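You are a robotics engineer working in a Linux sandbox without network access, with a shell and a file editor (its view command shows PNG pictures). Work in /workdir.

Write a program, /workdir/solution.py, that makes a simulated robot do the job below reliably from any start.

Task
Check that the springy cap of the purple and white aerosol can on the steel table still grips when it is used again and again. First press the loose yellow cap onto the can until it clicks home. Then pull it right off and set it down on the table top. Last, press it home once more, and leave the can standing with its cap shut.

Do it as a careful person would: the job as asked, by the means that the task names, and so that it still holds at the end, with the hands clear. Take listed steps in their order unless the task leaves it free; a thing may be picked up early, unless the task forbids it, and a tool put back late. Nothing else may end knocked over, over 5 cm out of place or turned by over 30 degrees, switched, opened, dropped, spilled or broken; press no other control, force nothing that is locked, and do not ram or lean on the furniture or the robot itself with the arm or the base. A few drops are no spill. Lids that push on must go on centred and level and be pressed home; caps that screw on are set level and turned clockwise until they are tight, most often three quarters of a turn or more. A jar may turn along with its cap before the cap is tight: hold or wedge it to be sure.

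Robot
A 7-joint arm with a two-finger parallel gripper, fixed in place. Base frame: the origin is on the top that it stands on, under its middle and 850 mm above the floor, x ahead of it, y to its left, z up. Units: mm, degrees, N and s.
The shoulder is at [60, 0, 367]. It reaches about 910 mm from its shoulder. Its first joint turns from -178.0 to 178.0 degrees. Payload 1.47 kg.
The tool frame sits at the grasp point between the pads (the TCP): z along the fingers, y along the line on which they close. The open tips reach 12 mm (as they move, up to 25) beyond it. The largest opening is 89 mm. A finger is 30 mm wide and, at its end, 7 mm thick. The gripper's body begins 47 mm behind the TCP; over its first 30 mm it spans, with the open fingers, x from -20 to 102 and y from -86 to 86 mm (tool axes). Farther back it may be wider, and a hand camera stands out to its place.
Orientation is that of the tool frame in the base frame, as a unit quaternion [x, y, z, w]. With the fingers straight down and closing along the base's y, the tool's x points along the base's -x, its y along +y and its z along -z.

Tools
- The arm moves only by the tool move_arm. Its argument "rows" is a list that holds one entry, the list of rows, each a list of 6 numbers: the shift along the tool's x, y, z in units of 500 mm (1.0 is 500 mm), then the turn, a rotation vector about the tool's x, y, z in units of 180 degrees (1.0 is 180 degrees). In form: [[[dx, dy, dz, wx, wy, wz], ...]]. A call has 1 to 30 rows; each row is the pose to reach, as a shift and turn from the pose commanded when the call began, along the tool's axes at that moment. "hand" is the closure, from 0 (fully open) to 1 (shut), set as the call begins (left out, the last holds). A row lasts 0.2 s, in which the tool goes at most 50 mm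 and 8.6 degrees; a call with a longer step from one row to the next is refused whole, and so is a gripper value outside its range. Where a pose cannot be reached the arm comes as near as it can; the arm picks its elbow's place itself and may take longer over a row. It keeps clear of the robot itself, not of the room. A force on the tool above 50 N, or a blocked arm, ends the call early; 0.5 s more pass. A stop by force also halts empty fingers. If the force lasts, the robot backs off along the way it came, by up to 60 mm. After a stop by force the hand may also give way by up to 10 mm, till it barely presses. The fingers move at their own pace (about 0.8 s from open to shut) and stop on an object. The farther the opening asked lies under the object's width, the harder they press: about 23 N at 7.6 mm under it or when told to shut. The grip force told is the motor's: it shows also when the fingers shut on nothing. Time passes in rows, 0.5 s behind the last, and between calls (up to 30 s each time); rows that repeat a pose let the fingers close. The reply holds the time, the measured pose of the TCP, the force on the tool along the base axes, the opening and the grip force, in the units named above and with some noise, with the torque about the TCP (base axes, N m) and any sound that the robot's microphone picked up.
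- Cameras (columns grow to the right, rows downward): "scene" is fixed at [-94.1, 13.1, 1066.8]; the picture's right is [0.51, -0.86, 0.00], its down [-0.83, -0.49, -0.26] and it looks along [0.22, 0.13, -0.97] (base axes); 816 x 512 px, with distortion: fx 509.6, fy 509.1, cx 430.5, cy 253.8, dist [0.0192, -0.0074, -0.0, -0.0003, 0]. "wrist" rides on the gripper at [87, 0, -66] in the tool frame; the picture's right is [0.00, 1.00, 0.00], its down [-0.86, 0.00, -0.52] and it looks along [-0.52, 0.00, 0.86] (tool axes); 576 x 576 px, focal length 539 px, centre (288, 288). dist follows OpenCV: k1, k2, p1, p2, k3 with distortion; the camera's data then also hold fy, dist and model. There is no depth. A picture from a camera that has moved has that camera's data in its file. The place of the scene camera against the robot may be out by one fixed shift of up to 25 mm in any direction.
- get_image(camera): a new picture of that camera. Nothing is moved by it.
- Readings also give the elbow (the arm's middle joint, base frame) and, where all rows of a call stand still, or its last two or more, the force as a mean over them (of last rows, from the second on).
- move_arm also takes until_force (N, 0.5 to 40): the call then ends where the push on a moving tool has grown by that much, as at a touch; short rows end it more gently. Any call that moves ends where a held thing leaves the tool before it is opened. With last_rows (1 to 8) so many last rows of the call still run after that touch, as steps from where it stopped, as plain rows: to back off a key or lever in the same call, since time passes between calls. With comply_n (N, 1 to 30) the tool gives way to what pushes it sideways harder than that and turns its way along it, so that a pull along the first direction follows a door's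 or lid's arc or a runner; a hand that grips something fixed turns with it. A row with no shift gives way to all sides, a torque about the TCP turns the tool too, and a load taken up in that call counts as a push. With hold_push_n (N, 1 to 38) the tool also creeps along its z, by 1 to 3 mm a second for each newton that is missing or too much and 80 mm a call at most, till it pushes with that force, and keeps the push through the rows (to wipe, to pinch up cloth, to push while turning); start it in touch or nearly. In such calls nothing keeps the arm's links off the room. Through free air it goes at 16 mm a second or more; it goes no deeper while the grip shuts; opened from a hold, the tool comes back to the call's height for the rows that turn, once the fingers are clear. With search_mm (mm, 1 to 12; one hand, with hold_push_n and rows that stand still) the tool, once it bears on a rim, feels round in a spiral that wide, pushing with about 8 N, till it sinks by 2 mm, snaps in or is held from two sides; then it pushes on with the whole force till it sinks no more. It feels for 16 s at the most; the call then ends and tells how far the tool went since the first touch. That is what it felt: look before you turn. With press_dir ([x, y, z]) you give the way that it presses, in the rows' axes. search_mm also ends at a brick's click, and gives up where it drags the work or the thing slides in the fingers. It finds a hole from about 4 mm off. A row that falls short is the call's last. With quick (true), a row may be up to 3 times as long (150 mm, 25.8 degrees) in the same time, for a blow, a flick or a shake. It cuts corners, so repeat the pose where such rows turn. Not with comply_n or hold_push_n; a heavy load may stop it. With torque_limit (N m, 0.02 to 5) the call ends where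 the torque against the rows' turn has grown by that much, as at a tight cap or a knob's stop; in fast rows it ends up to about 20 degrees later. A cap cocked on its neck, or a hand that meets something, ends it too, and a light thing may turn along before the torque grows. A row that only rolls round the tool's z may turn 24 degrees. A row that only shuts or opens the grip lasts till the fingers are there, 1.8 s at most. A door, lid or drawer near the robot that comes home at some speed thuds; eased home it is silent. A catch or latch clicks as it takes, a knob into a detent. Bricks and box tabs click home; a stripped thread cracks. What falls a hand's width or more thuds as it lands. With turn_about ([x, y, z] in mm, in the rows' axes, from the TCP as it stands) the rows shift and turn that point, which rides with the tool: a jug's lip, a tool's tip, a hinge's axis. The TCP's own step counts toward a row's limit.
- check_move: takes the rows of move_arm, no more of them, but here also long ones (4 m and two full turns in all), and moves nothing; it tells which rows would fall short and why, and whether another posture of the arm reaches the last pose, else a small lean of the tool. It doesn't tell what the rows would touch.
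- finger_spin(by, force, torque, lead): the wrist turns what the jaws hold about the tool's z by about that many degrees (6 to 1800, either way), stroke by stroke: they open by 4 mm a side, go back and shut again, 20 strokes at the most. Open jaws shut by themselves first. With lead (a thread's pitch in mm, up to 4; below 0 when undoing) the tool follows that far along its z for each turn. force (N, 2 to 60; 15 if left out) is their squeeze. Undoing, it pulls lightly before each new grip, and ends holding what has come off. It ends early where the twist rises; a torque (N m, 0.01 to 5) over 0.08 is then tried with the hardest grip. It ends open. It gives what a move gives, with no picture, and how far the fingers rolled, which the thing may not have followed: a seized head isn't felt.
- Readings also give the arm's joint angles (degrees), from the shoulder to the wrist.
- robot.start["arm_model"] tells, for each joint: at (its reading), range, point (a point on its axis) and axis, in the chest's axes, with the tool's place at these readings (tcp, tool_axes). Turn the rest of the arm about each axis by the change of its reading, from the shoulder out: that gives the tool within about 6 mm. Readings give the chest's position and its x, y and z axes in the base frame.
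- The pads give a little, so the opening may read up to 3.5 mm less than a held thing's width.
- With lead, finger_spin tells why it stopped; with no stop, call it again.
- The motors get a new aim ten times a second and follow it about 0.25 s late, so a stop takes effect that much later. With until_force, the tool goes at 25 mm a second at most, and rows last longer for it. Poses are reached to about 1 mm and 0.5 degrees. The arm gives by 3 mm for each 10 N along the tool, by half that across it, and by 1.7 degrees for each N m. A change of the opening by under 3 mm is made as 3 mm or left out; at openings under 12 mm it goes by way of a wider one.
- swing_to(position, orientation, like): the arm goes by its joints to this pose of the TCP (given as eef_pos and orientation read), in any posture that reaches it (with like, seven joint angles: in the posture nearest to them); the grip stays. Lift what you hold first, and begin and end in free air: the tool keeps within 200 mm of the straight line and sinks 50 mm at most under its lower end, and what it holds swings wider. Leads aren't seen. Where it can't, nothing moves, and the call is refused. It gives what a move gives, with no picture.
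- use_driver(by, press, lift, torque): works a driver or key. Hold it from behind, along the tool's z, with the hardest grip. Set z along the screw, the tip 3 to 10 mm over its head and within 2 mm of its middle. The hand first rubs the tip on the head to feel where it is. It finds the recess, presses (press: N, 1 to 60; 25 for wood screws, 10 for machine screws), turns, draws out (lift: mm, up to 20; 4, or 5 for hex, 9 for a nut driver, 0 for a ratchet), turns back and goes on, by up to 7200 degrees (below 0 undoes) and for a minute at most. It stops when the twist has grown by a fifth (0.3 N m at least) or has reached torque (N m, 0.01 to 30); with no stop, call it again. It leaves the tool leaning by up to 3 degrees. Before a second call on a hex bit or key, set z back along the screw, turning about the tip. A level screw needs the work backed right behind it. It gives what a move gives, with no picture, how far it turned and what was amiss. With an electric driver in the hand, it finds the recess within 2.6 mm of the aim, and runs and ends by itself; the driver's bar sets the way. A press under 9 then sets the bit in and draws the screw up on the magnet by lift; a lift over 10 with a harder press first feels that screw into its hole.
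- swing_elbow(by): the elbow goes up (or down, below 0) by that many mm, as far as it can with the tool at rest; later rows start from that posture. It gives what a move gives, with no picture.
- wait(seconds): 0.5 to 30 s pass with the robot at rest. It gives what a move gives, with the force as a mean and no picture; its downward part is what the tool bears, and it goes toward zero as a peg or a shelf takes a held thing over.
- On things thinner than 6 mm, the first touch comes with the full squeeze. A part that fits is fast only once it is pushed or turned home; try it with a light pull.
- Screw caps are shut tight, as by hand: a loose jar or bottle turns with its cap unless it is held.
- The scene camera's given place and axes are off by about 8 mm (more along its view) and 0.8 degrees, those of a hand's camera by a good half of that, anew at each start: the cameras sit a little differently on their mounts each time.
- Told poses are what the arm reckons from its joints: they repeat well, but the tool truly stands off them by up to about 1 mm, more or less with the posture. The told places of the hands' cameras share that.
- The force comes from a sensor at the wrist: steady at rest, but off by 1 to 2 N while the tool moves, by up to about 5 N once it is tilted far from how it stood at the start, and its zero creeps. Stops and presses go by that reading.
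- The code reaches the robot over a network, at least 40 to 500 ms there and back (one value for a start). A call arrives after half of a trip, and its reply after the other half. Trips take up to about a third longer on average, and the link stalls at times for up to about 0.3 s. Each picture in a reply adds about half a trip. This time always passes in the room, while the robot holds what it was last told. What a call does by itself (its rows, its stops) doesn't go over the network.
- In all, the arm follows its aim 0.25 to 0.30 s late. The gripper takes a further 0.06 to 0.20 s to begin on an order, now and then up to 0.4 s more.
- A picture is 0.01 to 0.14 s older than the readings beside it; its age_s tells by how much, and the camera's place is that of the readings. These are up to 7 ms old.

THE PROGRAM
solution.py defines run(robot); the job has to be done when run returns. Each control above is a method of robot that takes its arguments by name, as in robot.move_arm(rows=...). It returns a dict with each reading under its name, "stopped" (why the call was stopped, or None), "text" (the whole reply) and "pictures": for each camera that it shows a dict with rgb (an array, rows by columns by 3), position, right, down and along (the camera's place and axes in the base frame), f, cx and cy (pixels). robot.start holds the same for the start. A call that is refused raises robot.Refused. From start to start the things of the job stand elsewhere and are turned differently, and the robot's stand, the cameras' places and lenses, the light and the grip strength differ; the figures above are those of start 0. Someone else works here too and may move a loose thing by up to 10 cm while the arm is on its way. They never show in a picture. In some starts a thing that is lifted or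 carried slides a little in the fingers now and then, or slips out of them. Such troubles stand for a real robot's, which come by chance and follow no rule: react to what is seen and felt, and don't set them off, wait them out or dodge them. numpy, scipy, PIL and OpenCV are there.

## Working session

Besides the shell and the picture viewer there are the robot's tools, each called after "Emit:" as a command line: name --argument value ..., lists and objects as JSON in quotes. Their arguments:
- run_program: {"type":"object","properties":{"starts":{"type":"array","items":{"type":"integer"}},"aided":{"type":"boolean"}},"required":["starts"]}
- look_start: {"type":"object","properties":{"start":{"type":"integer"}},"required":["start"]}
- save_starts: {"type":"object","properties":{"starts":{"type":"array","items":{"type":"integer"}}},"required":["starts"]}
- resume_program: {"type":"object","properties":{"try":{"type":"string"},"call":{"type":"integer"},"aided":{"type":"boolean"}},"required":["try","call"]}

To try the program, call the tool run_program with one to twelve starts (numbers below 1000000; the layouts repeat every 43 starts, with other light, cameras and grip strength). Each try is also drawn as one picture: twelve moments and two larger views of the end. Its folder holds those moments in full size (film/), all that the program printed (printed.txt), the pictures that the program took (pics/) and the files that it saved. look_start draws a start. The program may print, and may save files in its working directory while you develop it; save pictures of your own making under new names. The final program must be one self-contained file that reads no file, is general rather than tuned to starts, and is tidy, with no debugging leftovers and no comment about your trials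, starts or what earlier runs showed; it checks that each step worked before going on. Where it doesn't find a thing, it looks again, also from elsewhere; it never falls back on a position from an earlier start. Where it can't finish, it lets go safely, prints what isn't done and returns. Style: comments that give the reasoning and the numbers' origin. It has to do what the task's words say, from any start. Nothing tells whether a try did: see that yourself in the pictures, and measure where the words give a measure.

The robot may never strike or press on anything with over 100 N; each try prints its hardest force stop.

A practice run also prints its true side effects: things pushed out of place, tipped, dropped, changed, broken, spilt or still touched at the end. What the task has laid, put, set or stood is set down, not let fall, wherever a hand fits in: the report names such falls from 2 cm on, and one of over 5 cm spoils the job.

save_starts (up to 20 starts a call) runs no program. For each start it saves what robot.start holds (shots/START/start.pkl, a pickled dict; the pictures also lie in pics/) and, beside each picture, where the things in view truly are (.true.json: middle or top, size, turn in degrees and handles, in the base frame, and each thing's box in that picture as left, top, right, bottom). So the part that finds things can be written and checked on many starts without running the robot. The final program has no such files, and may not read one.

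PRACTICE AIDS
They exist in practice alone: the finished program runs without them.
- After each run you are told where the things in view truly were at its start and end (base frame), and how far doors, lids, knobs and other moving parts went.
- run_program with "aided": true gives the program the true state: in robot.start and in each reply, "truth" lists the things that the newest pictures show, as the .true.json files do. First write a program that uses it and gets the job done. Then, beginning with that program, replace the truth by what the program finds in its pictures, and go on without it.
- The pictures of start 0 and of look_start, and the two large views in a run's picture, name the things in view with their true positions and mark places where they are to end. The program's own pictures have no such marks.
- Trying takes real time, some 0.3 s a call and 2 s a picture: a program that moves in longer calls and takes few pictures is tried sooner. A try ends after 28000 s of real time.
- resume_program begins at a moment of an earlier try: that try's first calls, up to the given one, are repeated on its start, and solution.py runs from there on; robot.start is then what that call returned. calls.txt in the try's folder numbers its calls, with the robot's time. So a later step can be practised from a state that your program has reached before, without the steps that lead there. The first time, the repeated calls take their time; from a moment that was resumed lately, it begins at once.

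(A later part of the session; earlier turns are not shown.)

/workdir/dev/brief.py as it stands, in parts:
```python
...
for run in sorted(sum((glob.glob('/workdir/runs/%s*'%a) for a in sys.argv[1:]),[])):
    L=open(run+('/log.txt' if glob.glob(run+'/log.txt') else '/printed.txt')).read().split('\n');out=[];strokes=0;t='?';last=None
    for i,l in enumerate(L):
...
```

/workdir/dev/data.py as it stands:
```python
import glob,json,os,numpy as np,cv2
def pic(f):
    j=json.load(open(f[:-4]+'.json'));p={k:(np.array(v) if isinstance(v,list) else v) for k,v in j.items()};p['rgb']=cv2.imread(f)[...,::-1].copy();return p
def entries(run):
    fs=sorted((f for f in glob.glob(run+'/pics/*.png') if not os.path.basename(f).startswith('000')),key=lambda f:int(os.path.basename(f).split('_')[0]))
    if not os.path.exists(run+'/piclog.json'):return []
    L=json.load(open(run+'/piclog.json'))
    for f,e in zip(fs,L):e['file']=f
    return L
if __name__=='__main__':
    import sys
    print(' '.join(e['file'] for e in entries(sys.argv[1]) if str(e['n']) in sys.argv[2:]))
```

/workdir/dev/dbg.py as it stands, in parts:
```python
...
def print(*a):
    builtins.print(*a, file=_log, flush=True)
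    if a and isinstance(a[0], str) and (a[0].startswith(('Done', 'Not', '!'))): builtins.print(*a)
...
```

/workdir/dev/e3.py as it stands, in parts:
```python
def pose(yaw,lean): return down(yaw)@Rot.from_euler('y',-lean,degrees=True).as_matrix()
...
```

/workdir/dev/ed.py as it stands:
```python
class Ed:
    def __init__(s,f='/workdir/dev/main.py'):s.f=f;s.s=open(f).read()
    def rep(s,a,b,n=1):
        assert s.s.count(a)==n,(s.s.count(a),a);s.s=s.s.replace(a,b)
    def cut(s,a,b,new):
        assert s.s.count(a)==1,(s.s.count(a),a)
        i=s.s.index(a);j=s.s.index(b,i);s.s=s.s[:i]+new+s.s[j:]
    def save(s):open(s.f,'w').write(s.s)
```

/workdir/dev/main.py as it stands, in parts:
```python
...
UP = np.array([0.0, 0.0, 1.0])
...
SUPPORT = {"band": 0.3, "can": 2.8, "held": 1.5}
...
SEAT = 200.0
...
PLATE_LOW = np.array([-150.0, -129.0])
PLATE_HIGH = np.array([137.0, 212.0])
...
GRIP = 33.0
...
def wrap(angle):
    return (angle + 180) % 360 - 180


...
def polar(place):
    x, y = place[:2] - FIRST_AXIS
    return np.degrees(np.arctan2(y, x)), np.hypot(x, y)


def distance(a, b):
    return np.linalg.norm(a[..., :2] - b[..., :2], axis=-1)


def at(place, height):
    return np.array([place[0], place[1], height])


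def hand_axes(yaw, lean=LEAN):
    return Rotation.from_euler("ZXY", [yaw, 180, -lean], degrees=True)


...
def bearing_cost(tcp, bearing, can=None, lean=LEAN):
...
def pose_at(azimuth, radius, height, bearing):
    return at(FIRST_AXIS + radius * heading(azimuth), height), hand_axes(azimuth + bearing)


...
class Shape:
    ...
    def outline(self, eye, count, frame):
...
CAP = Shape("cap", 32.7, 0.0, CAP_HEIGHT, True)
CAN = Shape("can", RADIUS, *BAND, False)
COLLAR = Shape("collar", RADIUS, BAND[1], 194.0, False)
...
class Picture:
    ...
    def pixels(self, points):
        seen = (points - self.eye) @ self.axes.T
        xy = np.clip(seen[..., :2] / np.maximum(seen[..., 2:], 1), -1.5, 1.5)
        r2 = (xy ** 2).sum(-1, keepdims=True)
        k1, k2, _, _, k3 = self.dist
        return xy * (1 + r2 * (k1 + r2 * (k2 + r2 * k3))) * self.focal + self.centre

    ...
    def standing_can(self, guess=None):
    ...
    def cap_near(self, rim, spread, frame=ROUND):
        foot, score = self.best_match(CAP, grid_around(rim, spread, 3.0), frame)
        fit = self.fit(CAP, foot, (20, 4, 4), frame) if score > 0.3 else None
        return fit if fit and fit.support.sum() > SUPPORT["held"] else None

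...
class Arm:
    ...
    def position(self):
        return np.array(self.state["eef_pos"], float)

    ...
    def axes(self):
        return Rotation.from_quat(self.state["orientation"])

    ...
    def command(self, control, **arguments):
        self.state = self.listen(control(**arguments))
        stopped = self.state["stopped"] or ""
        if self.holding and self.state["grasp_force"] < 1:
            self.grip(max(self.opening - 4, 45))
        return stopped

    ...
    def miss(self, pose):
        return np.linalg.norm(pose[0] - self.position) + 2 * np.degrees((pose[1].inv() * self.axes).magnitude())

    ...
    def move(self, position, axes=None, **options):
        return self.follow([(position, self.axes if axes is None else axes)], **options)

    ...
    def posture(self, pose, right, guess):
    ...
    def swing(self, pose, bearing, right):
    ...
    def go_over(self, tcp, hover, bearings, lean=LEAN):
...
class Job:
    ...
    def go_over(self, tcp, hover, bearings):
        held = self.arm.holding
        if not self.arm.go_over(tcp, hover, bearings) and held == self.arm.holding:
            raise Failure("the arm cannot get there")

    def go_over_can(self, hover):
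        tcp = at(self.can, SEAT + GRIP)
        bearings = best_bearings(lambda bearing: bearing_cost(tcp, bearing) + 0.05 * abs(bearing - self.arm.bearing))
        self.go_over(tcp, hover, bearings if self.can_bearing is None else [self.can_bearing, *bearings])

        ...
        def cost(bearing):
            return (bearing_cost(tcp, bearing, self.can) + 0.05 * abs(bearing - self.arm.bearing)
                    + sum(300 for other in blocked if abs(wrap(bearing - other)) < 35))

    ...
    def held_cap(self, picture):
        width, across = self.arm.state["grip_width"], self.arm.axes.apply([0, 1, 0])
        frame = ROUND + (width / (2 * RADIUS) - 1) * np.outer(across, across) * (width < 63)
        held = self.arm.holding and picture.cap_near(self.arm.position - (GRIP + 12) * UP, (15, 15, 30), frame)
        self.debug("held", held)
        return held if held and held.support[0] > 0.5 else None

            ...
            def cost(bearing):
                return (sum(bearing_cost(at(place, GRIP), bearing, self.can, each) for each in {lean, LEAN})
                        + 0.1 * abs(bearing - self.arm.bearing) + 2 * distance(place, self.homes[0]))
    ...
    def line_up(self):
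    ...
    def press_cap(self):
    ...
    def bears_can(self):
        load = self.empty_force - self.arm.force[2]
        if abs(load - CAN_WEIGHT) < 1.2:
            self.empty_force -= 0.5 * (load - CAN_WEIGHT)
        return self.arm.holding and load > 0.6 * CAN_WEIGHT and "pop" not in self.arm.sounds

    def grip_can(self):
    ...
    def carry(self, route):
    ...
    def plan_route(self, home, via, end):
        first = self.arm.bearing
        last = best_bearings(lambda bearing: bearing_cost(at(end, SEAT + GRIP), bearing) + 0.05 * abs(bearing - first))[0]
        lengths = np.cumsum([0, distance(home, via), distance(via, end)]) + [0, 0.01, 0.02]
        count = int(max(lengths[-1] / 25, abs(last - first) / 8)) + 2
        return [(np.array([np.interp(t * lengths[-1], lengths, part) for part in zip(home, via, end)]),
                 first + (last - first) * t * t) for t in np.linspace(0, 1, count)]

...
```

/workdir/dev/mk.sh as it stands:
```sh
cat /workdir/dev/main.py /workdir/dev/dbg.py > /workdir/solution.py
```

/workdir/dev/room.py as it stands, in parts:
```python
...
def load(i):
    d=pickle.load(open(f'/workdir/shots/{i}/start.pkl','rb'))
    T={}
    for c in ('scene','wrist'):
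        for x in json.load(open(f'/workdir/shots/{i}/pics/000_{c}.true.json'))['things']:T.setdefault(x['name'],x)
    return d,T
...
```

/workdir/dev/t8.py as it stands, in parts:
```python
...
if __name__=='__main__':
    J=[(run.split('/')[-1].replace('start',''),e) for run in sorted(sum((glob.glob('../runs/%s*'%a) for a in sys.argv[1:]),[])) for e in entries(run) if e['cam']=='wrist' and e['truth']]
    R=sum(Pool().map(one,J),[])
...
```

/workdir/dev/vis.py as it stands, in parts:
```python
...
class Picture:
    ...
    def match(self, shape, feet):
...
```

Emit:
run_program --starts '[12,6,3,11,13,15,17,20,21,22]' --aided true

```text
start 12: the program ran to its end; ended at 42 s after 44 calls; force stops 0; side effects: none; picture: runs/056_start12/film.png
truly, at the start (base frame, mm): aerosol can middle [366.0, -81.0, 115.0], turned 130.0 degrees; white hand towel middle [398.0, 108.0, 272.0], its own corners [[397.0, 198.0, 73.0], [406.0, 13.0, 75.0], [408.0, 10.0, 107.0], [407.0, 198.0, 107.0]], 5% lying open; lever of the door to the golf den middle [296.0, -405.0, 92.0], turned to -0.0 degrees (shut 0.0, open 40.0); nail brush middle [350.0, 50.0, 15.0], turned -90.0 degrees
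truly, at the end (base frame, mm): 
truly, parts that move: lever of the door to the golf den turns from 0 (shut) to 40 (open) degrees: -0 at the start, -0 to -0 on the way, -0 at the end
Not done: the cap cannot be found

start 6: the program ran to its end; ended at 196 s after 117 calls; force stops 0; side effects: none; picture: runs/056_start6/film.png
truly, at the start (base frame, mm): aerosol can middle [263.0, 233.0, 115.0], turned 166.0 degrees; white hand towel middle [170.0, 393.0, 272.0], its own corners [[105.0, 456.0, 73.0], [242.0, 331.0, 75.0], [246.0, 331.0, 107.0], [112.0, 464.0, 107.0]], 5% lying open; lid middle [56.0, 269.0, 30.0], turned -45.0 degrees; nail brush middle [177.0, 318.0, 15.0], turned -45.0 degrees
truly, at the end (base frame, mm): aerosol can middle [264.0, 235.0, 115.0], turned 165.0 degrees; lid middle [264.0, 235.0, 230.0], turned 101.0 degrees; white hand towel middle [170.0, 393.0, 272.0], its own corners [[105.0, 456.0, 73.0], [242.0, 331.0, 75.0], [246.0, 331.0, 107.0], [112.0, 464.0, 107.0]], 5% lying open; nail brush middle [177.0, 318.0, 15.0], turned -45.0 degrees; lever of the door to the golf den middle [460.0, -42.0, 92.0], turned to -0.0 degrees (shut 0.0, open 40.0)
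truly, parts that move: lever of the door to the golf den turns from 0 (shut) to 40 (open) degrees: -0 at the start, -0 to -0 on the way, -0 at the end
Done

start 3: the program ran to its end; ended at 232 s after 140 calls; force stops 0; side effects: none; picture: runs/056_start3/film.png
truly, at the start (base frame, mm): aerosol can middle [402.0, 220.0, 115.0], turned -66.0 degrees; white hand towel middle [240.0, 393.0, 272.0], its own corners [[176.0, 456.0, 73.0], [313.0, 332.0, 75.0], [317.0, 331.0, 107.0], [183.0, 464.0, 107.0]], 5% lying open; lid middle [127.0, 269.0, 30.0], turned -45.0 degrees; nail brush middle [247.0, 318.0, 15.0], turned -45.0 degrees
truly, at the end (base frame, mm): aerosol can middle [406.0, 212.0, 115.0], turned -71.0 degrees; lid middle [406.0, 212.0, 230.0], turned 88.0 degrees; white hand towel middle [240.0, 393.0, 272.0], its own corners [[176.0, 456.0, 73.0], [313.0, 332.0, 75.0], [317.0, 331.0, 107.0], [183.0, 464.0, 107.0]], 5% lying open; nail brush middle [247.0, 318.0, 15.0], turned -45.0 degrees; lever of the door to the golf den middle [531.0, -42.0, 92.0], turned to -0.0 degrees (shut 0.0, open 40.0)
truly, parts that move: lever of the door to the golf den turns from 0 (shut) to 40 (open) degrees: -0 at the start, -0 to -0 on the way, -0 at the end
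Done

start 11: the program ran to its end; ended at 221 s after 136 calls; force stops 0; side effects: none; picture: runs/056_start11/film.png
truly, at the start (base frame, mm): aerosol can middle [197.0, 220.0, 115.0], turned 36.0 degrees; white hand towel middle [240.0, 393.0, 272.0], its own corners [[176.0, 456.0, 73.0], [313.0, 332.0, 75.0], [317.0, 331.0, 107.0], [183.0, 464.0, 107.0]], 5% lying open; lever of the door to the golf den middle [531.0, -42.0, 92.0], turned to -0.0 degrees (shut 0.0, open 40.0); nail brush middle [247.0, 318.0, 15.0], turned -45.0 degrees
truly, at the end (base frame, mm): aerosol can middle [198.0, 219.0, 115.0], turned 32.0 degrees; lid middle [198.0, 219.0, 230.0], turned 48.0 degrees; white hand towel middle [240.0, 393.0, 272.0], its own corners [[176.0, 456.0, 73.0], [313.0, 332.0, 75.0], [317.0, 331.0, 107.0], [183.0, 464.0, 107.0]], 5% lying open; nail brush middle [247.0, 318.0, 15.0], turned -45.0 degrees
truly, parts that move: lever of the door to the golf den turns from 0 (shut) to 40 (open) degrees: -0 at the start, -0 to -0 on the way, -0 at the end
Done

start 13: the program ran to its end; ended at 9 s after 16 calls; force stops 0; side effects: none; picture: runs/056_start13/film.png
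truly, at the start (base frame, mm): aerosol can middle [108.0, -194.0, 115.0], turned -58.0 degrees; steel side table top [170.0, -53.0, 0.0], turned -90.0 degrees; white hand towel middle [448.0, 7.0, 272.0], its own corners [[447.0, 98.0, 73.0], [455.0, -87.0, 75.0], [457.0, -90.0, 107.0], [457.0, 98.0, 107.0]], 5% lying open; lever of the door to the golf den middle [345.0, -505.0, 92.0], turned to -0.0 degrees (shut 0.0, open 40.0)
truly, at the end (base frame, mm): aerosol can middle [108.0, -194.0, 115.0], turned -58.0 degrees; lid middle [280.0, 0.0, 30.0], turned -90.0 degrees; white hand towel middle [448.0, 7.0, 272.0], its own corners [[447.0, 98.0, 73.0], [455.0, -87.0, 75.0], [457.0, -90.0, 107.0], [457.0, 98.0, 107.0]], 5% lying open
truly, parts that move: lever of the door to the golf den turns from 0 (shut) to 40 (open) degrees: -0 at the start, -0 to -0 on the way, -0 at the end
Not done: the arm cannot get there

start 15: the program ran to its end; ended at 160 s after 92 calls; force stops 0; side effects: none; picture: runs/056_start15/film.png
truly, at the start (base frame, mm): aerosol can middle [29.0, -193.0, 115.0], turned -131.0 degrees; white hand towel middle [157.0, -398.0, 272.0], its own corners [[248.0, -397.0, 73.0], [63.0, -405.0, 75.0], [60.0, -407.0, 106.0], [248.0, -407.0, 107.0]], 5% lying open; lid middle [150.0, -230.0, 30.0], turned 180.0 degrees; nail brush middle [100.0, -350.0, 15.0], turned 180.0 degrees
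truly, at the end (base frame, mm): aerosol can middle [27.0, -192.0, 115.0], turned -131.0 degrees; lid middle [27.0, -192.0, 230.0], turned 151.0 degrees; white hand towel middle [157.0, -398.0, 272.0], its own corners [[248.0, -397.0, 73.0], [63.0, -405.0, 75.0], [60.0, -407.0, 106.0], [248.0, -407.0, 107.0]], 5% lying open; nail brush middle [100.0, -350.0, 15.0], turned 180.0 degrees
truly, parts that move: lever of the door to the golf den turns from 0 (shut) to 40 (open) degrees: -0 at the start, -0 to -0 on the way, -0 at the end
Done

start 17: the program ran to its end; ended at 215 s after 129 calls; force stops 0; side effects: none; picture: runs/056_start17/film.png
truly, at the start (base frame, mm): aerosol can middle [331.0, 202.0, 115.0], turned 33.0 degrees; lever of the door to the golf den middle [531.0, -42.0, 92.0], turned to -0.0 degrees (shut 0.0, open 40.0); white hand towel middle [240.0, 393.0, 272.0], its own corners [[176.0, 456.0, 73.0], [313.0, 332.0, 75.0], [317.0, 331.0, 107.0], [183.0, 464.0, 107.0]], 5% lying open; nail brush middle [247.0, 318.0, 15.0], turned -45.0 degrees
truly, at the end (base frame, mm): aerosol can middle [327.0, 206.0, 115.0], turned 28.0 degrees; lid middle [327.0, 206.0, 230.0], turned 89.0 degrees; white hand towel middle [240.0, 393.0, 272.0], its own corners [[176.0, 456.0, 73.0], [313.0, 332.0, 75.0], [317.0, 331.0, 107.0], [183.0, 464.0, 107.0]], 5% lying open; nail brush middle [247.0, 318.0, 15.0], turned -45.0 degrees; lever of the door to the golf den middle [531.0, -42.0, 92.0], turned to -0.0 degrees (shut 0.0, open 40.0)
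truly, parts that move: lever of the door to the golf den turns from 0 (shut) to 40 (open) degrees: -0 at the start, -0 to -0 on the way, -0 at the end
Done

start 20: the program ran to its end; ended at 83 s after 67 calls; force stops 0; side effects: tile foam can/cap on the floor; picture: runs/056_start20/film.png
truly, at the start (base frame, mm): aerosol can middle [419.0, 216.0, 115.0], turned 119.0 degrees; lever of the door to the golf den middle [531.0, -42.0, 92.0], turned to -0.0 degrees (shut 0.0, open 40.0); white hand towel middle [241.0, 393.0, 272.0], its own corners [[176.0, 456.0, 73.0], [313.0, 331.0, 75.0], [317.0, 331.0, 107.0], [183.0, 464.0, 107.0]], 5% lying open
truly, at the end (base frame, mm): aerosol can middle [419.0, 216.0, 115.0], turned 119.0 degrees
truly, parts that move: lever of the door to the golf den turns from 0 (shut) to 40 (open) degrees: -0 at the start, -0 to -0 on the way, -0 at the end
Not done: the cap cannot be found

start 21: the program ran to its end; ended at 344 s after 191 calls; force stops 0; side effects: none; picture: runs/056_start21/film.png
truly, at the start (base frame, mm): aerosol can middle [66.0, -222.0, 115.0], turned -57.0 degrees; steel side table top [83.0, -158.0, 0.0], turned -135.0 degrees; lever of the door to the golf den middle [-113.0, -602.0, 92.0], turned to -0.0 degrees (shut 0.0, open 40.0)
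truly, at the end (base frame, mm): aerosol can middle [65.0, -221.0, 115.0], turned -36.0 degrees; steel side table top [83.0, -158.0, 0.0], turned -135.0 degrees; lid middle [65.0, -221.0, 230.0], turned 128.0 degrees; white hand towel middle [322.0, -311.0, 272.0], its own corners [[385.0, -246.0, 73.0], [261.0, -384.0, 75.0], [261.0, -387.0, 106.0], [393.0, -253.0, 107.0]], 5% lying open; nail brush middle [247.0, -318.0, 15.0], turned -135.0 degrees
truly, parts that move: lever of the door to the golf den turns from 0 (shut) to 40 (open) degrees: -0 at the start, -0 to -0 on the way, -0 at the end
Done

start 22: the program ran to its end; ended at 262 s after 159 calls; force stops 0; side effects: none; picture: runs/056_start22/film.png
truly, at the start (base frame, mm): aerosol can middle [277.0, -102.0, 115.0], turned -126.0 degrees; white hand towel middle [398.0, 107.0, 272.0], its own corners [[397.0, 198.0, 73.0], [406.0, 13.0, 75.0], [408.0, 10.0, 107.0], [407.0, 198.0, 107.0]], 5% lying open; lid middle [230.0, 100.0, 30.0], turned -90.0 degrees
truly, at the end (base frame, mm): aerosol can middle [277.0, -103.0, 115.0], turned -128.0 degrees; steel side table top [120.0, 47.0, 0.0], turned -90.0 degrees; lid middle [277.0, -103.0, 230.0], turned 118.0 degrees; white hand towel middle [398.0, 109.0, 272.0], its own corners [[395.0, 200.0, 73.0], [409.0, 15.0, 74.0], [412.0, 12.0, 106.0], [405.0, 201.0, 108.0]], 5% lying open; nail brush middle [350.0, 50.0, 15.0], turned -90.0 degrees; lever of the door to the golf den middle [295.0, -405.0, 92.0], turned to -0.0 degrees (shut 0.0, open 40.0)
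truly, parts that move: lever of the door to the golf den turns from 0 (shut) to 40 (open) degrees: -0 at the start, -0 to -0 on the way, -0 at the end
Done
```

```bash
cd /workdir && python3 dev/brief.py 056
```

```text
056_start11 t 221 pics 23 1:F 3:REF 4:F 7:F 10:F 13:F 34:PRESS+ 74:pop@rub5 104:PRESS+ Done
056_start12 t 42 pics 20 1:F 3:REF 4:REF 5:F 8:F 9:REF 10:REF 11:F 14:F 17:F 20:F 23:F 26:F 27:REF 28:REF 29:F 30:REF 31:REF 32:F 33:REF 34:REF 35:F 36:REF 37:REF 38:F 39:REF 40:REF 41:F 42:REF 43:REF Not done: the cap cannot be found
056_start13 t 9 pics 3 1:F 3:REF 4:REF 5:F 8:REF 9:REF 10:REF 11:REF 12:REF 13:REF 14:REF 15:REF Not done: the arm cannot get there
056_start15 t 160 pics 16 1:F 5:F 24:PRESS+ 50:pop@rub7 78:PRESS+ Done
056_start17 t 215 pics 15 1:F 21:PRESS+ 63:pop@rub4 93:PRESS+ Done
056_start20 t 83 pics 35 1:F 5:F 18:thud@swing_to[271, 133, 320] 18:LOST@press_cap/go_over/swing_to 19:thud, thud@grip[271, 133, 320] 24:F 28:F 31:F 34:F 37:F 40:F 43:F 46:F 49:F 52:F 55:F 58:F 61:F 64:F Not done: the cap cannot be found
056_start21 t 344 pics 18 2:F 7:CHE 18:REF 27:PRESS+ 131:pop@rub32 136:CHE 148:CHE 159:REF 160:REF 161:REF 170:PRESS+ Done
056_start22 t 262 pics 29 1:F 4:F 28:REGRIP 46:PRESS+ 72:pop@rub2 107:REGRIP 127:PRESS+ 151:F Done
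056_start3 t 232 pics 17 1:F 12:LOST@press_cap/pick_cap/grasp_cap/grip 23:PRESS+ 75:pop@rub5 105:PRESS+ Done
056_start6 t 196 pics 16 1:F 23:PRESS+ 58:pop@rub4 88:PRESS+ Done
```

```bash
cd /workdir && for s in 12 13 11; do echo == $s; head -8 runs/056_start$s/log.txt | grep -v "^    " | cut -c1-190; done; echo == 21; grep "REFUSED\|CHECK\|swing_to" runs/056_start21/log.txt | cut -c1-250;  echo == 20; sed -n 18,26p runs/056_start20/log.txt | cut -c1-220
```

```text
== 12
1 find PIC scene [('aer', [366.0, -81.0, 115.0], 0)]
2 t4 find/draw_in [ 274.9 -119.4  319.4] F [0.6 0.  0.1] w 88.8 g 0.0   
3 find REFUSED swing_to it found no way there; nothing moved [-90. -55.   0. 131.   0. 116.  -0.]
4 find REFUSED swing_to it found no way there; nothing moved [-90. -53.   0. 134.  -0. 110.  -0.]
5 find PIC scene [('aer', [366.0, -81.0, 115.0], 0), ('lid', [230.0, 100.0, 30.0], 0)]
6 t7 find/swing_to [ 147.3 -196.3  320.3] F [ 0.   0.1 -0.5] w 88.8 g 0.1 [-88 -54   7 159  18  80  68]  
7 find/note PIC wrist [('aer', [366.0, -81.0, 115.0], 0), ('lid', [230.0, 100.0, 30.0], 0)]
== 13
1 find PIC scene [('aer', [108.0, -194.0, 115.0], 0)]
2 t4 find/draw_in [ 238.1 -162.7  319.1] F [ 0.1 -0.1  0.8] w 88.8 g 0.0   
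3 find REFUSED swing_to it found no way there; nothing moved [-90. -55.   0. 131.   0. 116.  -0.]
4 find REFUSED swing_to it found no way there; nothing moved [-90. -53.   0. 134.   0. 110.   0.]
5 find PIC scene [('aer', [108.0, -194.0, 115.0], 0), ('lid', [280.0, 0.0, 30.0], 0)]
6 t6 find/swing_to [  63.3 -215.1  320.5] F [0.3 0.  0.7] w 88.8 g 0.1 [-100  -54   -1  159   11   77   76]  
7 find/note PIC wrist [('aer', [108.0, -194.0, 115.0], 0), ('lid', [280.0, 0.0, 30.0], 0)]
== 11
1 find PIC scene [('aer', [197.0, 220.0, 115.0], 0)]
2 t2 find/draw_in [297.2  73.2 319.9] F [0.2 0.2 0.5] w 88.9 g 0.0   
3 find REFUSED swing_to it found no way there; nothing moved [108. -54.   0. 159. -12.  77. -75.]
4 find PIC scene [('aer', [197.0, 220.0, 115.0], 0), ('lid', [127.0, 269.0, 30.0], 0)]
5 t4 find/swing_to [180.1 178.3 319.9] F [ 0.4  0.4 -0.1] w 88.9 g 0.0 [ 68 -54   1 159 -12  77 -75]  
6 find/note PIC wrist [('aer', [197.0, 220.0, 115.0], 0), ('lid', [127.0, 269.0, 30.0], 0)]
== 21
4 t6 find/swing_to [ -92.1 -151.6  319.9] F [ 0.  -0.5  0.4] w 88.8 g 0.0 [-145  -54   -2  159   10   77   76]  
6 t11 press_cap/pick_cap/grasp_cap/go_over/swing_to [ 175.  -167.4  319.7] F [ 0.  -0.6 -0.2] w 88.8 g 0.1 [-85 -63  32 158  16  83 -86]  
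7 press_cap/pick_cap/grasp_cap/go_over/reaches CHECK would fall short: row 4 (row 4: the arm would meet the robot's body; short by 12.0 mm and 0.0 degrees; another posture of the arm 
8 t13 press_cap/pick_cap/grasp_cap/go_over/swing_to [ 161.7 -148.9  320.2] F [ 0.   0.  -0.3] w 88.8 g 0.0 [-89 -57  25 155  17  91 -22]  
18 press_cap/go_over REFUSED swing_to it found no way there; nothing moved [-90. -51.   0. 156.   0.  87.  -0.]
19 t34 press_cap/go_over/swing_to [  60.5 -200.2  319.8] F [ 0.  -0.3 -0.2] w 60.8 g 4.3 [-99 -52  -2 158   9  82  53]  
135 t258 set_down_cap/lower_cap/go_over/swing_to [ 177.8 -165.   319.6] F [ 0.2  0.  -0.7] w 64.3 g 16.2 [-85 -63  32 158  17  83 -87]  
136 set_down_cap/lower_cap/go_over/reaches CHECK would fall short: row 5 (row 5: the arm would meet the robot's body; short by 84.0 mm and 0.0 degrees; another posture of the arm 
137 t261 set_down_cap/lower_cap/go_over/swing_to [ 164.6 -146.8  319.7] F [ 0.3 -0.4 -0.5] w 64.3 g 16.6 [-89 -57  26 155  17  91 -23]  
147 t282 press_cap/pick_cap/grasp_cap/go_over/swing_to [ 178.  -164.8  319.7] F [ 0.4 -0.2 -0.4] w 88.8 g 0.1 [-85 -63  33 158  17  83 -87]  
148 press_cap/pick_cap/grasp_cap/go_over/reaches CHECK would fall short: row 5 (row 5: the arm would meet the robot's body; short by 84.0 mm and 0.0 degrees; another posture of the arm 
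149 t285 press_cap/pick_cap/grasp_cap/go_over/swing_to [ 164.1 -146.6  319.8] F [ 0.4 -0.2 -0.3] w 88.8 g 0.0 [-89 -57  26 155  17  91 -23]  
159 press_cap/go_over REFUSED swing_to it found no way there; nothing moved [-90. -51.   0. 156.   0.  87.  -0.]
160 press_cap/go_over REFUSED swing_to it found no way there; nothing moved [-90. -51.   0. 156.   0.  87.  -0.]
161 press_cap/go_over REFUSED swing_to it found no way there; nothing moved [-90. -51.   4. 156.  -1.  86. -18.]
162 t305 press_cap/go_over/swing_to [  60.9 -182.   319.6] F [ 0.3 -0.3 -0.4] w 60.4 g 4.9 [-92 -51  -2 156   2  86  17]  
== 20
     cap 0.96 [125.8 272.2  -1.7] [-0.2  0. ] sup [0.  0.6 1.  0.9]
13 t22 press_cap/pick_cap/grasp_cap [125.3 272.   94.3] F [-0.5 -0.2  0. ] w 88.8 g 0.0   
14 t25 press_cap/pick_cap/grasp_cap [125.7 272.5  33.1] F [-0.2  0.   0.1] w 88.8 g 0.0   
15 t27 press_cap/pick_cap/grasp_cap/grip [126.  272.4  33.7] F [-0.2 -0.1  1.1] w 61.1 g 5.4   
16 t28 press_cap/pick_cap/grasp_cap [124.8 271.8  78.2] F [-0.2 -0.2 -0.2] w 61.1 g 5.5   
17 t31 press_cap/go_over/draw_in [101.9 176.2 319.5] F [ 0.1  0.  -0.1] w 61.1 g 5.2 [ 74 -51   2 156   2  86  -1]  
18 t35 press_cap/go_over/swing_to [271.2 133.  320.3] F [-0.1 -0.4  0. ] w 59.1 g 0.0 [  8 -63  19 164  23  68 152] the held thing left the tool; the commanded pose is now the meas ['heard: thud']
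19 t37 press_cap/go_over/grip [271.2 132.9 320.2] F [-0.1 -0.2  0.1] w 55.1 g 0.1 [  8 -63  19 164  23  68 152]  ['heard: thud, thud']
20 press_cap/line_up PIC wrist [('aer', [419.0, 216.0, 115.0], 0)]
```

```bash
cd /workdir && python3 - <<'E'
import pickle,glob,numpy as np
P=np.array([pickle.load(open(f,'rb'))['pictures']['scene']['position'] for f in glob.glob('shots/*/start.pkl')]);print(P.min(0),P.max(0))
E
grep -n "pull_cap\|return_can" runs/056_start21/log.txt | grep -v "PIC" | awk 'NR<14 || (NR>14 && /pull_cap\/rub \[/ && $4 ~ /./)' | cut -c1-120 | awk '{ if ($3 !~ /rub$/ || $0 ~ / 24[0-9]\.[0-9 ]\]/) print }' | head -52
```

```text
[-699.5 -540.3  888.6] [ 423.   463.5 1417.6]
46:31 t49 pull_cap/grip_can [  65.2 -223.6  288.9] F [ 0.2 -0.2  0.3] w 88.3 g 0.1   
47:32 t52 pull_cap/grip_can [  65.  -223.9  233.4] F [ 0.4  0.1 -0.1] w 88.3 g 0.0   
48:33 t54 pull_cap/grip_can/grip [  64.9 -223.9  233.6] F [0.2 0.5 0.3] w 64.3 g 25.5   
49:34 t56 pull_cap/lift [  64.9 -223.9  243.7] F [-0.1  0.  -5.2] w 64.3 g 25.5   
50:35 t57 pull_cap/carry [  64.9 -223.8  243.7] F [ 0.   0.  -5.2] w 64.3 g 25.3   
51:36 t58 pull_cap/carry [  64.7 -217.9  243.3] F [ 0.5 -0.2 -5.1] w 64.3 g 25.0   
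52:37 t59 pull_cap/carry [  65.  -210.8  243.7] F [ 0.2  0.3 -5.2] w 64.3 g 25.2   
53:38 t60 pull_cap/carry [  64.7 -206.4  243.5] F [ 0.5  0.  -5.1] w 64.3 g 25.7   
54:39 t60 pull_cap/carry [  64.5 -199.5  243.8] F [-0.4  0.3 -5.3] w 64.3 g 25.5   
55:40 t61 pull_cap/carry [  64.4 -193.5  243.7] F [ 0.4  0.4 -5.1] w 64.3 g 24.9   
56:41 t62 pull_cap/carry [  64.1 -187.4  243.9] F [ 0.6 -0.2 -5.1] w 64.3 g 24.9   
57:42 t63 pull_cap/carry [  64.3 -181.1  244.1] F [ 0.1  0.  -5.2] w 64.3 g 24.8   
58:43 t64 pull_cap/carry [  63.9 -174.7  242.8] F [-0.2 -0.5 -4.5] w 64.3 g 25.9   
62:47 t72 pull_cap/rub [  64.3 -165.9  248. ] F [ 0.3  0.  -5.4] w 64.3 g 25.4   
64:49 t77 pull_cap/rub [  63.5 -163.5  248. ] F [ 0.1  0.  -5.3] w 64.3 g 24.9   
66:51 t82 pull_cap/rub [  64.4 -161.8  247.8] F [-0.1 -0.3 -5.8] w 64.3 g 25.0   
68:53 t87 pull_cap/rub [  64.1 -160.8  247.3] F [ 0.7 -1.9 -6.2] w 64.3 g 25.2   
70:55 t92 pull_cap/rub [  64.7 -161.9  248.1] F [ 0.1 -0.4 -5.4] w 64.3 g 24.6   
72:57 t96 pull_cap/rub [  64.2 -160.4  247.7] F [ 0.3 -1.5 -5.7] w 64.3 g 25.3   
74:59 t101 pull_cap/rub [  64.8 -159.9  247.6] F [ 0.4 -1.3 -5.7] w 64.3 g 25.3   
76:61 t106 pull_cap/rub [  63.8 -158.8  248. ] F [ 0.  -1.5 -5.9] w 64.3 g 25.1   
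78:63 t110 pull_cap/rub [  64.4 -158.7  248.4] F [ 0.1 -0.9 -5.7] w 64.3 g 25.1   
80:65 t115 pull_cap/rub [  64.2 -157.7  248.4] F [ 0.1 -1.1 -5.6] w 64.3 g 25.3   
82:67 t119 pull_cap/rub [  64.5 -156.6  248.1] F [ 0.1 -1.3 -5.8] w 64.3 g 25.8   
84:69 t124 pull_cap/rub [  63.5 -156.4  247.1] F [ 0.3 -0.9 -5.3] w 64.3 g 25.5   
86:71 t128 pull_cap/rub [  64.  -155.5  247.6] F [ 0.1 -1.3 -5.8] w 64.3 g 25.6   
88:73 t133 pull_cap/rub [  64.  -154.8  248.2] F [ 0.2 -1.  -5.4] w 64.3 g 25.0   
105:87 t158 pull_cap/rub [  63.7 -166.4  247.3] F [ 0.3  0.1 -5.4] w 64.3 g 25.7   
107:89 t162 pull_cap/rub [  63.3 -164.7  247.1] F [ 0.3  0.  -5.5] w 64.3 g 24.8   
109:91 t167 pull_cap/rub [  63.2 -162.   248. ] F [ 0.3 -0.1 -5. ] w 64.3 g 25.0   
111:93 t172 pull_cap/rub [  63.2 -161.4  247.5] F [ 0.2 -1.7 -5.6] w 64.3 g 24.6   
113:95 t177 pull_cap/rub [  63.6 -160.2  248. ] F [ 0.3 -1.4 -6.3] w 64.3 g 25.5   
115:97 t182 pull_cap/rub [  64.  -159.9  247.9] F [ 0.2 -1.3 -5.9] w 64.3 g 25.4   
117:99 t186 pull_cap/rub [  63.4 -159.2  247.8] F [ 0.5 -1.9 -5.7] w 64.3 g 25.1   
119:101 t190 pull_cap/rub [  63.8 -160.   247.9] F [-0.1 -0.6 -5.3] w 64.3 g 25.0   
121:103 t195 pull_cap/rub [  64.3 -159.5  248.2] F [ 0.1 -0.1 -5.4] w 64.3 g 24.8   
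123:105 t200 pull_cap/rub [  63.6 -158.4  248.7] F [ 0.1 -1.  -5.1] w 64.3 g 25.2   
125:107 t204 pull_cap/rub [  64.  -157.9  248.2] F [ 0.4 -1.  -4.8] w 64.3 g 25.2   
127:109 t209 pull_cap/rub [  63.8 -157.   247.2] F [ 0.2 -1.2 -6. ] w 64.3 g 25.0   
129:111 t213 pull_cap/rub [  64.2 -155.8  247.6] F [ 0.2 -1.4 -5.7] w 64.3 g 25.1   
131:113 t218 pull_cap/rub [  63.7 -155.4  248.2] F [ 0.7 -1.4 -5.8] w 64.3 g 25.4   
148:127 t243 pull_cap/rub [  64.  -165.1  247.4] F [ 0.4 -0.3 -5.2] w 64.3 g 24.6   
150:129 t248 pull_cap/rub [  63.3 -163.6  248.1] F [ 0.5 -0.1 -5.2] w 64.3 g 25.3   
152:131 t253 pull_cap/rub [  63.2 -162.   247.2] F [ 0.4  0.1 -0.6] w 64.3 g 25.4   ['heard: pop']
```

```bash
cd /workdir && grep -A3 "line_up" runs/056_start22/log.txt | grep -v "^--\|     can" | cut -c1-150 | head -32; grep -B8 -A8 "^151 " runs/056_start22/log.txt | cut -c1-170
```

```text
20 press_cap/line_up PIC wrist [('aer', [277.0, -102.0, 115.0], 0), ('lid', [271.0, -100.0, 302.0], 0)]
     held None
21 t31 press_cap/set_down_cap/lower_cap/go_over/draw_in [273.5 -93.9 319.7] F [0. 0. 0.] w 61.1 g 5.4 [ -7 -49  -4 157 -15  76 -71]  
43 press_cap/line_up PIC wrist [('aer', [277.0, -102.0, 115.0], 0), ('lid', [277.0, -89.0, 302.0], 0)]
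     held [273.8 -95.8 279.1] [2.4 0.3] sup [1.  0.1 0.  0.5]
     diff [-0.  12.1 72.7]
44 t77 press_cap/line_up [ 274.1 -107.   250.3] F [ 0.3  0.2 -0.4] w 65.3 g 16.1   
45 press_cap/line_up PIC wrist [('aer', [277.0, -102.0, 115.0], 0), ('lid', [276.0, -102.0, 248.0], 0)]
     held [ 273.5 -107.9  223.6] [2.3 1.2] sup [0.7 0.3 0.  0.5]
     diff [-0.5  0.6 16.3]
97 press_cap/line_up PIC wrist [('aer', [172.0, -100.0, 115.0], 0), ('lid', [171.0, -99.0, 302.0], 1)]
     held [ 177.  -104.6  280.6] [0.1 1. ] sup [1.  0.4 0.  0.2]
     diff [ 0.1 -0.5 73.2]
98 t167 press_cap/line_up [ 176.  -103.8  249.1] F [ 0.3  0.1 -0.3] w 64.3 g 12.9   
99 press_cap/line_up PIC wrist [('aer', [172.0, -100.0, 115.0], 0), ('lid', [171.0, -99.0, 247.0], 0)]
     held None
100 t169 press_cap/set_down_cap/lower_cap/go_over/draw_in [ 175.7 -104.   319.6] F [ 0.3  0.  -0.3] w 64.3 g 14.4 [-10 -63 -23 158 -16  94  24]  
122 press_cap/line_up PIC wrist [('aer', [172.0, -100.0, 115.0], 0), ('lid', [171.0, -100.0, 301.0], 0)]
     held [ 178.  -105.2  280.3] [-0.   1.3] sup [1.  0.6 0.  0.2]
     diff [ 1.  -1.  72.4]
123 t212 press_cap/line_up [ 174.8 -102.5  250.2] F [ 0.2 -0.1 -0.3] w 64.0 g 13.4   
124 press_cap/line_up PIC wrist [('aer', [172.0, -100.0, 115.0], 0), ('lid', [170.0, -99.0, 248.0], 0)]
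     held [ 175.3 -102.6  224.4] [0.3 0.6] sup [0.8 0.6 0.  0.3]
     diff [-2.   1.5 16.6]
125 t214 press_cap/line_up [ 176.9 -104.   251.8] F [ 0.2  0.1 -0.4] w 64.3 g 13.5   
126 press_cap/line_up PIC wrist [('aer', [172.0, -100.0, 115.0], 0), ('lid', [172.0, -100.0, 250.0], 0)]
     held [ 177.5 -104.   226.4] [0.1 1. ] sup [0.8 0.6 0.  0.3]
     diff [ 0.1 -0.  18.4]
146 t242 return_can/carry [ 274.1 -107.4  243.1] F [ 0.3  0.  -4.9] w 64.3 g 24.7   
147 t244 return_can/stand_can [ 274.2 -108.   233.5] F [-0.1  0.  -3. ] w 64.3 g 25.1  stopped in row 10: the force on the tool changed by as much as w 
148 t246 return_can/release/grip [ 274.2 -108.   233.5] F [ 0.1  0.2 -0.7] w 88.3 g 0.0   
149 t248 return_can/release [ 273.9 -107.4  295.3] F [0.  0.3 0.1] w 88.3 g 0.0   
150 over_shut_can PIC wrist [('aer', [277.0, -103.0, 115.0], 0), ('lid', [277.0, -103.0, 230.0], 0)]
     can [ 274.4 -106.6    0.2] [-0.  -0.1] sup [0.  0.8 0.6 0.8 0.7 0.1 0.5 0.4]
     seated [ 273.2 -108.3  205.6] [ 0.1 -1. ] sup [0.6 0.8 1.  1. ]
     diff [-1.1 -1.5  5.4]
151 over_shut_can/find PIC scene [('aer', [277.0, -103.0, 115.0], 0), ('lid', [277.0, -103.0, 230.0], 0)]
152 t250 over_shut_can/find/draw_in [250.8 -95.6 319.5] F [ 0.  -0.1  0.1] w 88.3 g 0.2   
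153 t254 over_shut_can/find/swing_to [268.5  51.6 319.9] F [-0.2  0.1 -0.2] w 88.3 g 0.1 [ 26 -54   0 159 -12  77 -75]  
154 over_shut_can/find/note PIC wrist [('aer', [277.0, -103.0, 115.0], 0), ('lid', [277.0, -103.0, 230.0], 0)]
     can [273.5 -95.2   7.1] [-0.   0.2] sup [1.  0.8 0.8 0.8 0.9 0.8 0.7 1. ]
     seated [273.  -92.9 207.1] [-0.1 -2. ] sup [0.9 1.  0.7 1. ]
     diff [-0.3  1.7  0.1]
     cap 0.99 [273.  -92.9 207.1] [-0.1 -2. ] sup [0.9 1.  0.7 1. ]
155 t259 over_shut_can/go_over/swing_to [255.1 -87.4 319.6] F [-0.1  0.1 -0.1] w 88.3 g 0.0 [ -7 -59 -24 159  -8  77  94]  
```

```bash
cd /workdir/dev && cat > t16.py <<'E'
import sys
from data import *
from main import *
import main
np.set_printoptions(precision=1,suppress=True,linewidth=200)
out=[]
for a in sys.argv[1:]:
  run,ns=a.split(':');run=glob.glob('../runs/'+run.replace('_','_start'))[0]
  for e in entries(run):
    if str(e['n']) in ns.split(','):
        d=pic(e['file']);P=Picture(d);c=np.array(e['truth']['aerosol can']['centre'] if e['truth'] else e['p']);can=P.standing_can(c);main.SUPPORT['held']=0
        J=Job.__new__(Job);J.arm=Arm.__new__(Arm);J.arm.state={'eef_pos':e['p'],'orientation':e['q'],'grip_width':e['w']};J.arm.holding=True
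        cap=P.cap_near(can.foot+SEAT*can.axis,(6,6,12)) if e['w']>80 else J.held_cap(P)
        print(e['n'],'can',can,'\n   cap',cap)
        im=cv2.resize(d['rgb'][...,::-1].copy(),None,fx=1.1,fy=1.1)
        for sh,f,col in((CAN,can,(255,0,0)),(COLLAR,can,(255,255,0)),(CAP,cap,(0,0,255))):
            if f:
                Rm=Rotation.align_vectors([f.axis],[UP])[0].as_matrix().T
                for p in P.pixels(sh.outline(P.eye-f.foot,14,Rm)+f.foot).reshape(-1,2):cv2.circle(im,tuple(int(round((x+.5)*1.1-.5)) for x in p),1,col,-1)
        out.append(im[:,60:-60])
cv2.imwrite('m.jpg',np.hstack(out))
E
python3 t16.py 056_22:20,99,150
```

```text
20 can Fit(foot=array([278.8, -95.6,   5.2]), axis=array([-0.,  0.,  1.]), support=array([0. , 0.5, 0.8, 0.7, 0.9, 0.6, 0.9, 1. ])) 
   cap Fit(foot=array([271.4, -93.8, 275.7]), axis=array([-0. , -0.1,  1. ]), support=array([0.9, 0.2, 0. , 0.2]))
99 can Fit(foot=array([ 175.7, -103.9,    8.1]), axis=array([0., 0., 1.]), support=array([0.2, 0.8, 0.8, 0.9, 1. , 0.9, 0.2, 0.9])) 
   cap Fit(foot=array([ 175.8, -102.9,  224.4]), axis=array([0., 0., 1.]), support=array([0.9, 0.4, 0. , 0.2]))
150 can Fit(foot=array([ 274.4, -106.6,    0.2]), axis=array([-0., -0.,  1.]), support=array([0. , 0.8, 0.6, 0.8, 0.7, 0.1, 0.5, 0.4])) 
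   cap Fit(foot=array([ 273.2, -108.3,  205.6]), axis=array([ 0., -0.,  1.]), support=array([0.6, 0.8, 1. , 1. ]))
```

View /workdir/dev/m.jpg

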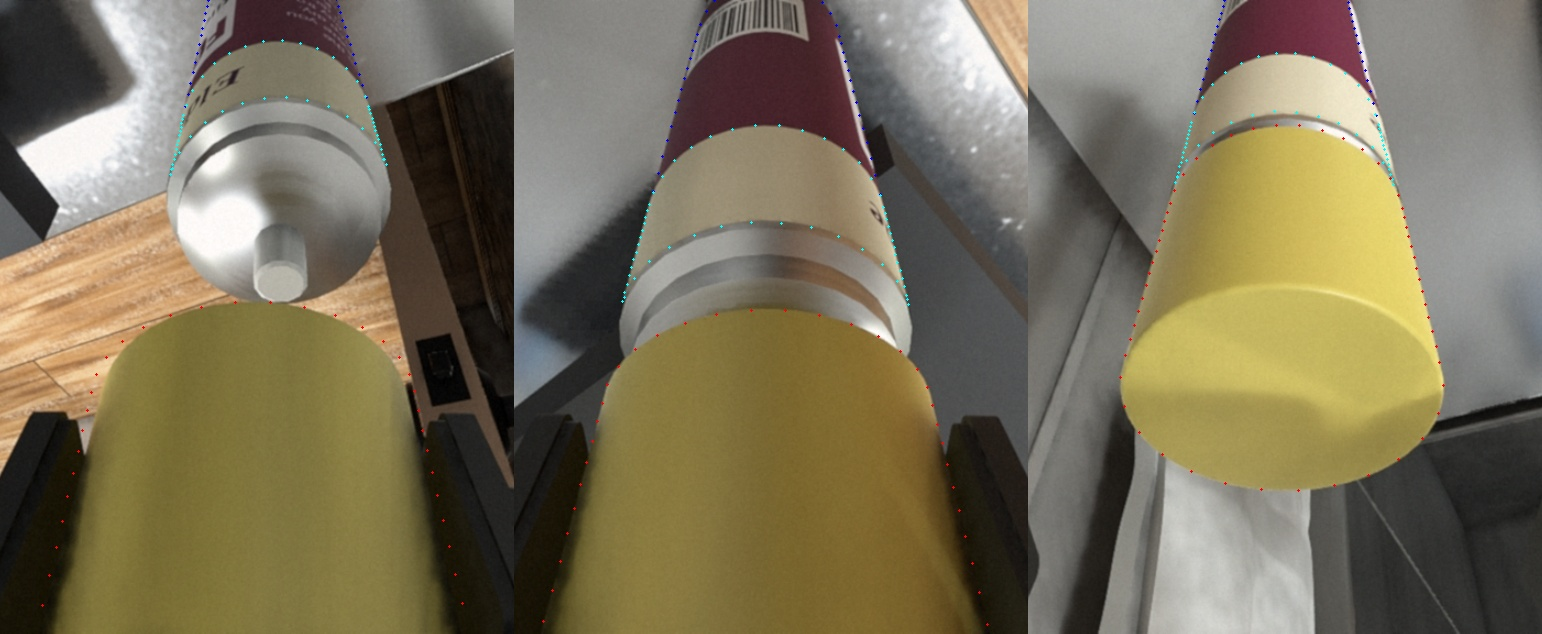

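```bash
cd /workdir/dev && cat > t18.py <<'E'
import glob,re,sys,json,numpy as np
from main import *
for run in sorted(sum((glob.glob('../runs/%s*'%a) for a in sys.argv[1:]),[])):
    L=open(run+('/log.txt' if glob.glob(run+'/log.txt') else '/printed.txt')).read().split('\n');S=[];k=0
    for l in L:
        m=re.match(r'\d+ t\d+ (\S*) \[(.*?)\] F \[(.*?)\]',l)
        if not m: continue
        w=m.group(1);p=np.array(m.group(2).split(),float);F=np.array(m.group(3).split(),float)
        if w.endswith('rub/stand_can'):k=0;S.append('|')
        elif w.endswith('pull_cap/rub'):
            k+=1
            if k==1:F0=F;p0=p
            elif k%2==0 and k<30:S.append(('POP' if 'pop' in l else '%.1f'%np.hypot(*(F-F0)[:2])))
    if S:
        e=[e for e in json.load(open(run+'/piclog.json')) if e['where']=='pull_cap/note'];y=''
        if e:
            x=Rotation.from_quat(e[0]['q']).apply([1,0,0]);p=np.array(e[0]['p']);n=p[:2]-np.clip(p[:2],PLATE_LOW,PLATE_HIGH);y='%4.0f'%wrap(np.degrees(np.arctan2(x[1],x[0])-np.arctan2(n[1],n[0])))
        print(run[8:].replace('start',''),y,' '.join(S))
E
python3 t18.py 048 051 055 056
```

```text
048_1   -7 | 0.5 0.5 POP
048_38  -14 | 0.2 0.4 0.2 0.2 0.9 POP
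048_41  -17 | 0.2 0.2 0.4 0.2 0.3 0.1 0.3 0.6 0.2 POP
048_42   21 | 0.1 0.5 0.6 0.4 0.5 POP
051_0   -3 | 0.2 0.1 0.2 0.3 0.0 0.2 0.6 0.9 0.4 POP
051_10   12 | 0.2 0.1 0.1 0.2 0.1 0.5 0.6 0.6 POP
051_12  -42 | 0.3 0.1 0.2 0.2 0.2 0.4 1.0 POP
051_27   48 | 0.1 0.3 POP
051_41  -18 | 0.5 0.3 0.6 0.2 0.6 0.8 1.1 POP
051_5  -45 | 0.2 POP
051_7   51 | 0.2 0.1 1.8 1.9 2.3 1.5 1.8 2.1 2.0 0.2 1.2 2.2 0.1 POP
051_8   -7 | 0.1 0.7 0.9 0.7 0.6 0.7 0.6 0.4 0.5 0.6 0.7 0.6 0.1 1.0 | 0.0 POP
051_9   42 | 0.1 0.1 0.1 0.1 0.9 0.9 POP
055_4   15 | 0.2 0.1 0.4 POP
056_11   54 | 0.2 0.2 0.5 0.5 0.2 POP
056_15   -9 | 0.3 0.1 0.1 0.4 0.4 0.9 0.6 POP
056_17   51 | 0.2 0.2 0.6 1.1 POP
056_21    2 | 0.4 0.2 0.5 2.2 0.6 1.7 1.6 1.7 1.1 1.3 1.5 1.1 1.5 1.2 | 0.4 0.4 0.4 1.8 1.6 1.4 2.1 0.7 0.3 1.1 1.2 1.3 1.5 1.7 | 0.3 0.2 POP
056_22  -42 | 0.2 0.2 POP
056_3   47 | 0.3 0.0 0.1 0.1 0.7 POP
056_6  117 | 0.4 0.1 0.2 0.4 POP
```

```bash
cd /workdir/dev && python3 - <<'E'
from ed import Ed
e=Ed()
e.rep('"held": 1.5','"held": 1.1')
e.rep("held.support[0] > 0.5","held.support[0] > 0.55")
e.rep("if cap and distance(cap.foot, seat) < 5 and -7 < cap.foot[2] - seat[2] < 4:","if cap and np.linalg.norm(cap.foot - seat) < 9:")
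e.rep("    def posture(self, pose, right, guess):","    def posture(self, pose, guess, first_range):")
e.rep("        low[0], high[0] = (low[0], -90) if right else (-8, high[0])\n","        low[0], high[0] = first_range\n")
e.cut("    def swing(self, pose, bearing, right):","    def leave_start",'''    def swing(self, pose, bearing, right):
        for margin in (0, 10, 20):
            like = self.posture(pose, [polar(pose[0])[0], -40, 0, 130, 0, 100, -bearing],
                                (-155, -92 - margin) if right else (-8 + margin, 155))
            if like is None:
                break
            with suppress(self.robot.Refused):
                for _ in range(3):
                    stopped = self.command(self.robot.swing_to, position=pose[0].tolist(),
                                           orientation=pose[1].as_quat().tolist(), like=like.tolist())
                    if not ("left the tool" in stopped and self.holding):
                        break
                return not stopped and self.miss(pose) < 12
        return False

''')
e.rep('''                if not any(self.swing(pose_at(-90 * side, 125 + slack, height - slack, 0), 0, side) for slack in (0, 25)):
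''','''                if not self.swing(pose_at(-102 if side else 0, 125, height, 0), 0, side):
''')
e.cut("    def go_over_can(self, hover):","    # -- the cap alone",'''    def go_over_can(self, hover, failed=()):
        tcp = at(self.can, SEAT + GRIP)
        usual = self.arm.bearing if self.can_bearing is None else self.can_bearing
        pull = 0.05 if self.can_bearing is None else 3
        self.go_over(tcp, hover, best_bearings(
            lambda bearing: bearing_cost(tcp, bearing) + pull * abs(bearing - usual) + shunned(bearing, failed)))

''')
e.rep('''def best_bearings(''','''def shunned(bearing, failed):
    return sum(300 for other in failed if abs(wrap(bearing - other)) < 35)


def best_bearings(''')
e.cut("        def cost(bearing):\n            return (bearing_cost(tcp, bearing, self.can) + 0.05","        if not cap.lying:",'''        def cost(bearing):
            return bearing_cost(tcp, bearing, self.can) + 0.05 * abs(bearing - self.arm.bearing) + shunned(bearing, blocked)

''')
e.rep('''    def press_cap(self):
        arm = self.arm
''','''    def press_cap(self):
        arm, failed = self.arm, []
''')
e.rep('''            self.go_over_can(305)
            way = self.line_up()
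''','''            self.go_over_can(305, failed)
            way = self.line_up()
            if arm.holding:
                failed.append(arm.bearing)
''')
e.cut("    def carry(self, route):","    def stand_can",'''    def carry(self, route):
        arm = self.arm
        height, twist = arm.position[2], arm.bearing - self.can_bearing
        nearest = np.argmin([distance(place, arm.position) + abs(bearing - self.can_bearing) for place, bearing in route])
        for place, bearing in route[nearest:]:
            axes = hand_axes(polar(place)[0] + bearing + twist)
            if not self.bears_can() or not arm.move(at(place, height), axes, step=13):
                return False
            self.can, self.can_bearing = arm.position[:2], bearing
        return self.bears_can()

''')
e.rep('''                self.route = self.plan_route(arm.position[:2], via, spot + 7 * normal)
''','''                self.route = self.plan_route(arm.position[:2], via, spot + 7 * normal)
                self.can_bearing = arm.bearing
''')
e.rep('''        free, depth = arm.force, 3.0
        for _ in range(14):
''','''        free, depth, rubs = arm.force, 3.0, 0
        for _ in range(14):
''')
e.rep('''            depth += 2 if push < 0.7 else 0.7 if push < 2 else -1.5
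''','''            depth += 2 if push < 0.7 else 0.7 if push < 1.5 else -1.5
            rubs += push > 1
            if rubs == 4:
                break
''')
e.rep('''        for _ in range(5):
            self.grip_can()
            if not self.route''','''        for _ in range(10):
            self.grip_can()
            if not self.route''')
e.save()
E
sh mk.sh; grep -n "def best_bearings" -A8 main.py
```

```text
113:def best_bearings(cost, choices=range(-180, 181, 5)):
114-    costs = {bearing: cost(bearing) for bearing in choices}
115-    ranked = []
116-    for bearing in sorted(costs, key=costs.get):
117-        if costs[bearing] < min(costs.values()) + 120 and all(abs(bearing - other) >= 20 for other in ranked):
118-            ranked.append(bearing)
119-    return ranked[:4]
120-
121-
```

```bash
cd /workdir/dev && sed -i 's/pull = 0.05 if self.can_bearing is None else 3/pull = 0.05 if self.can_bearing is None else 1/' main.py && sh mk.sh
```

```text
(no output)
```

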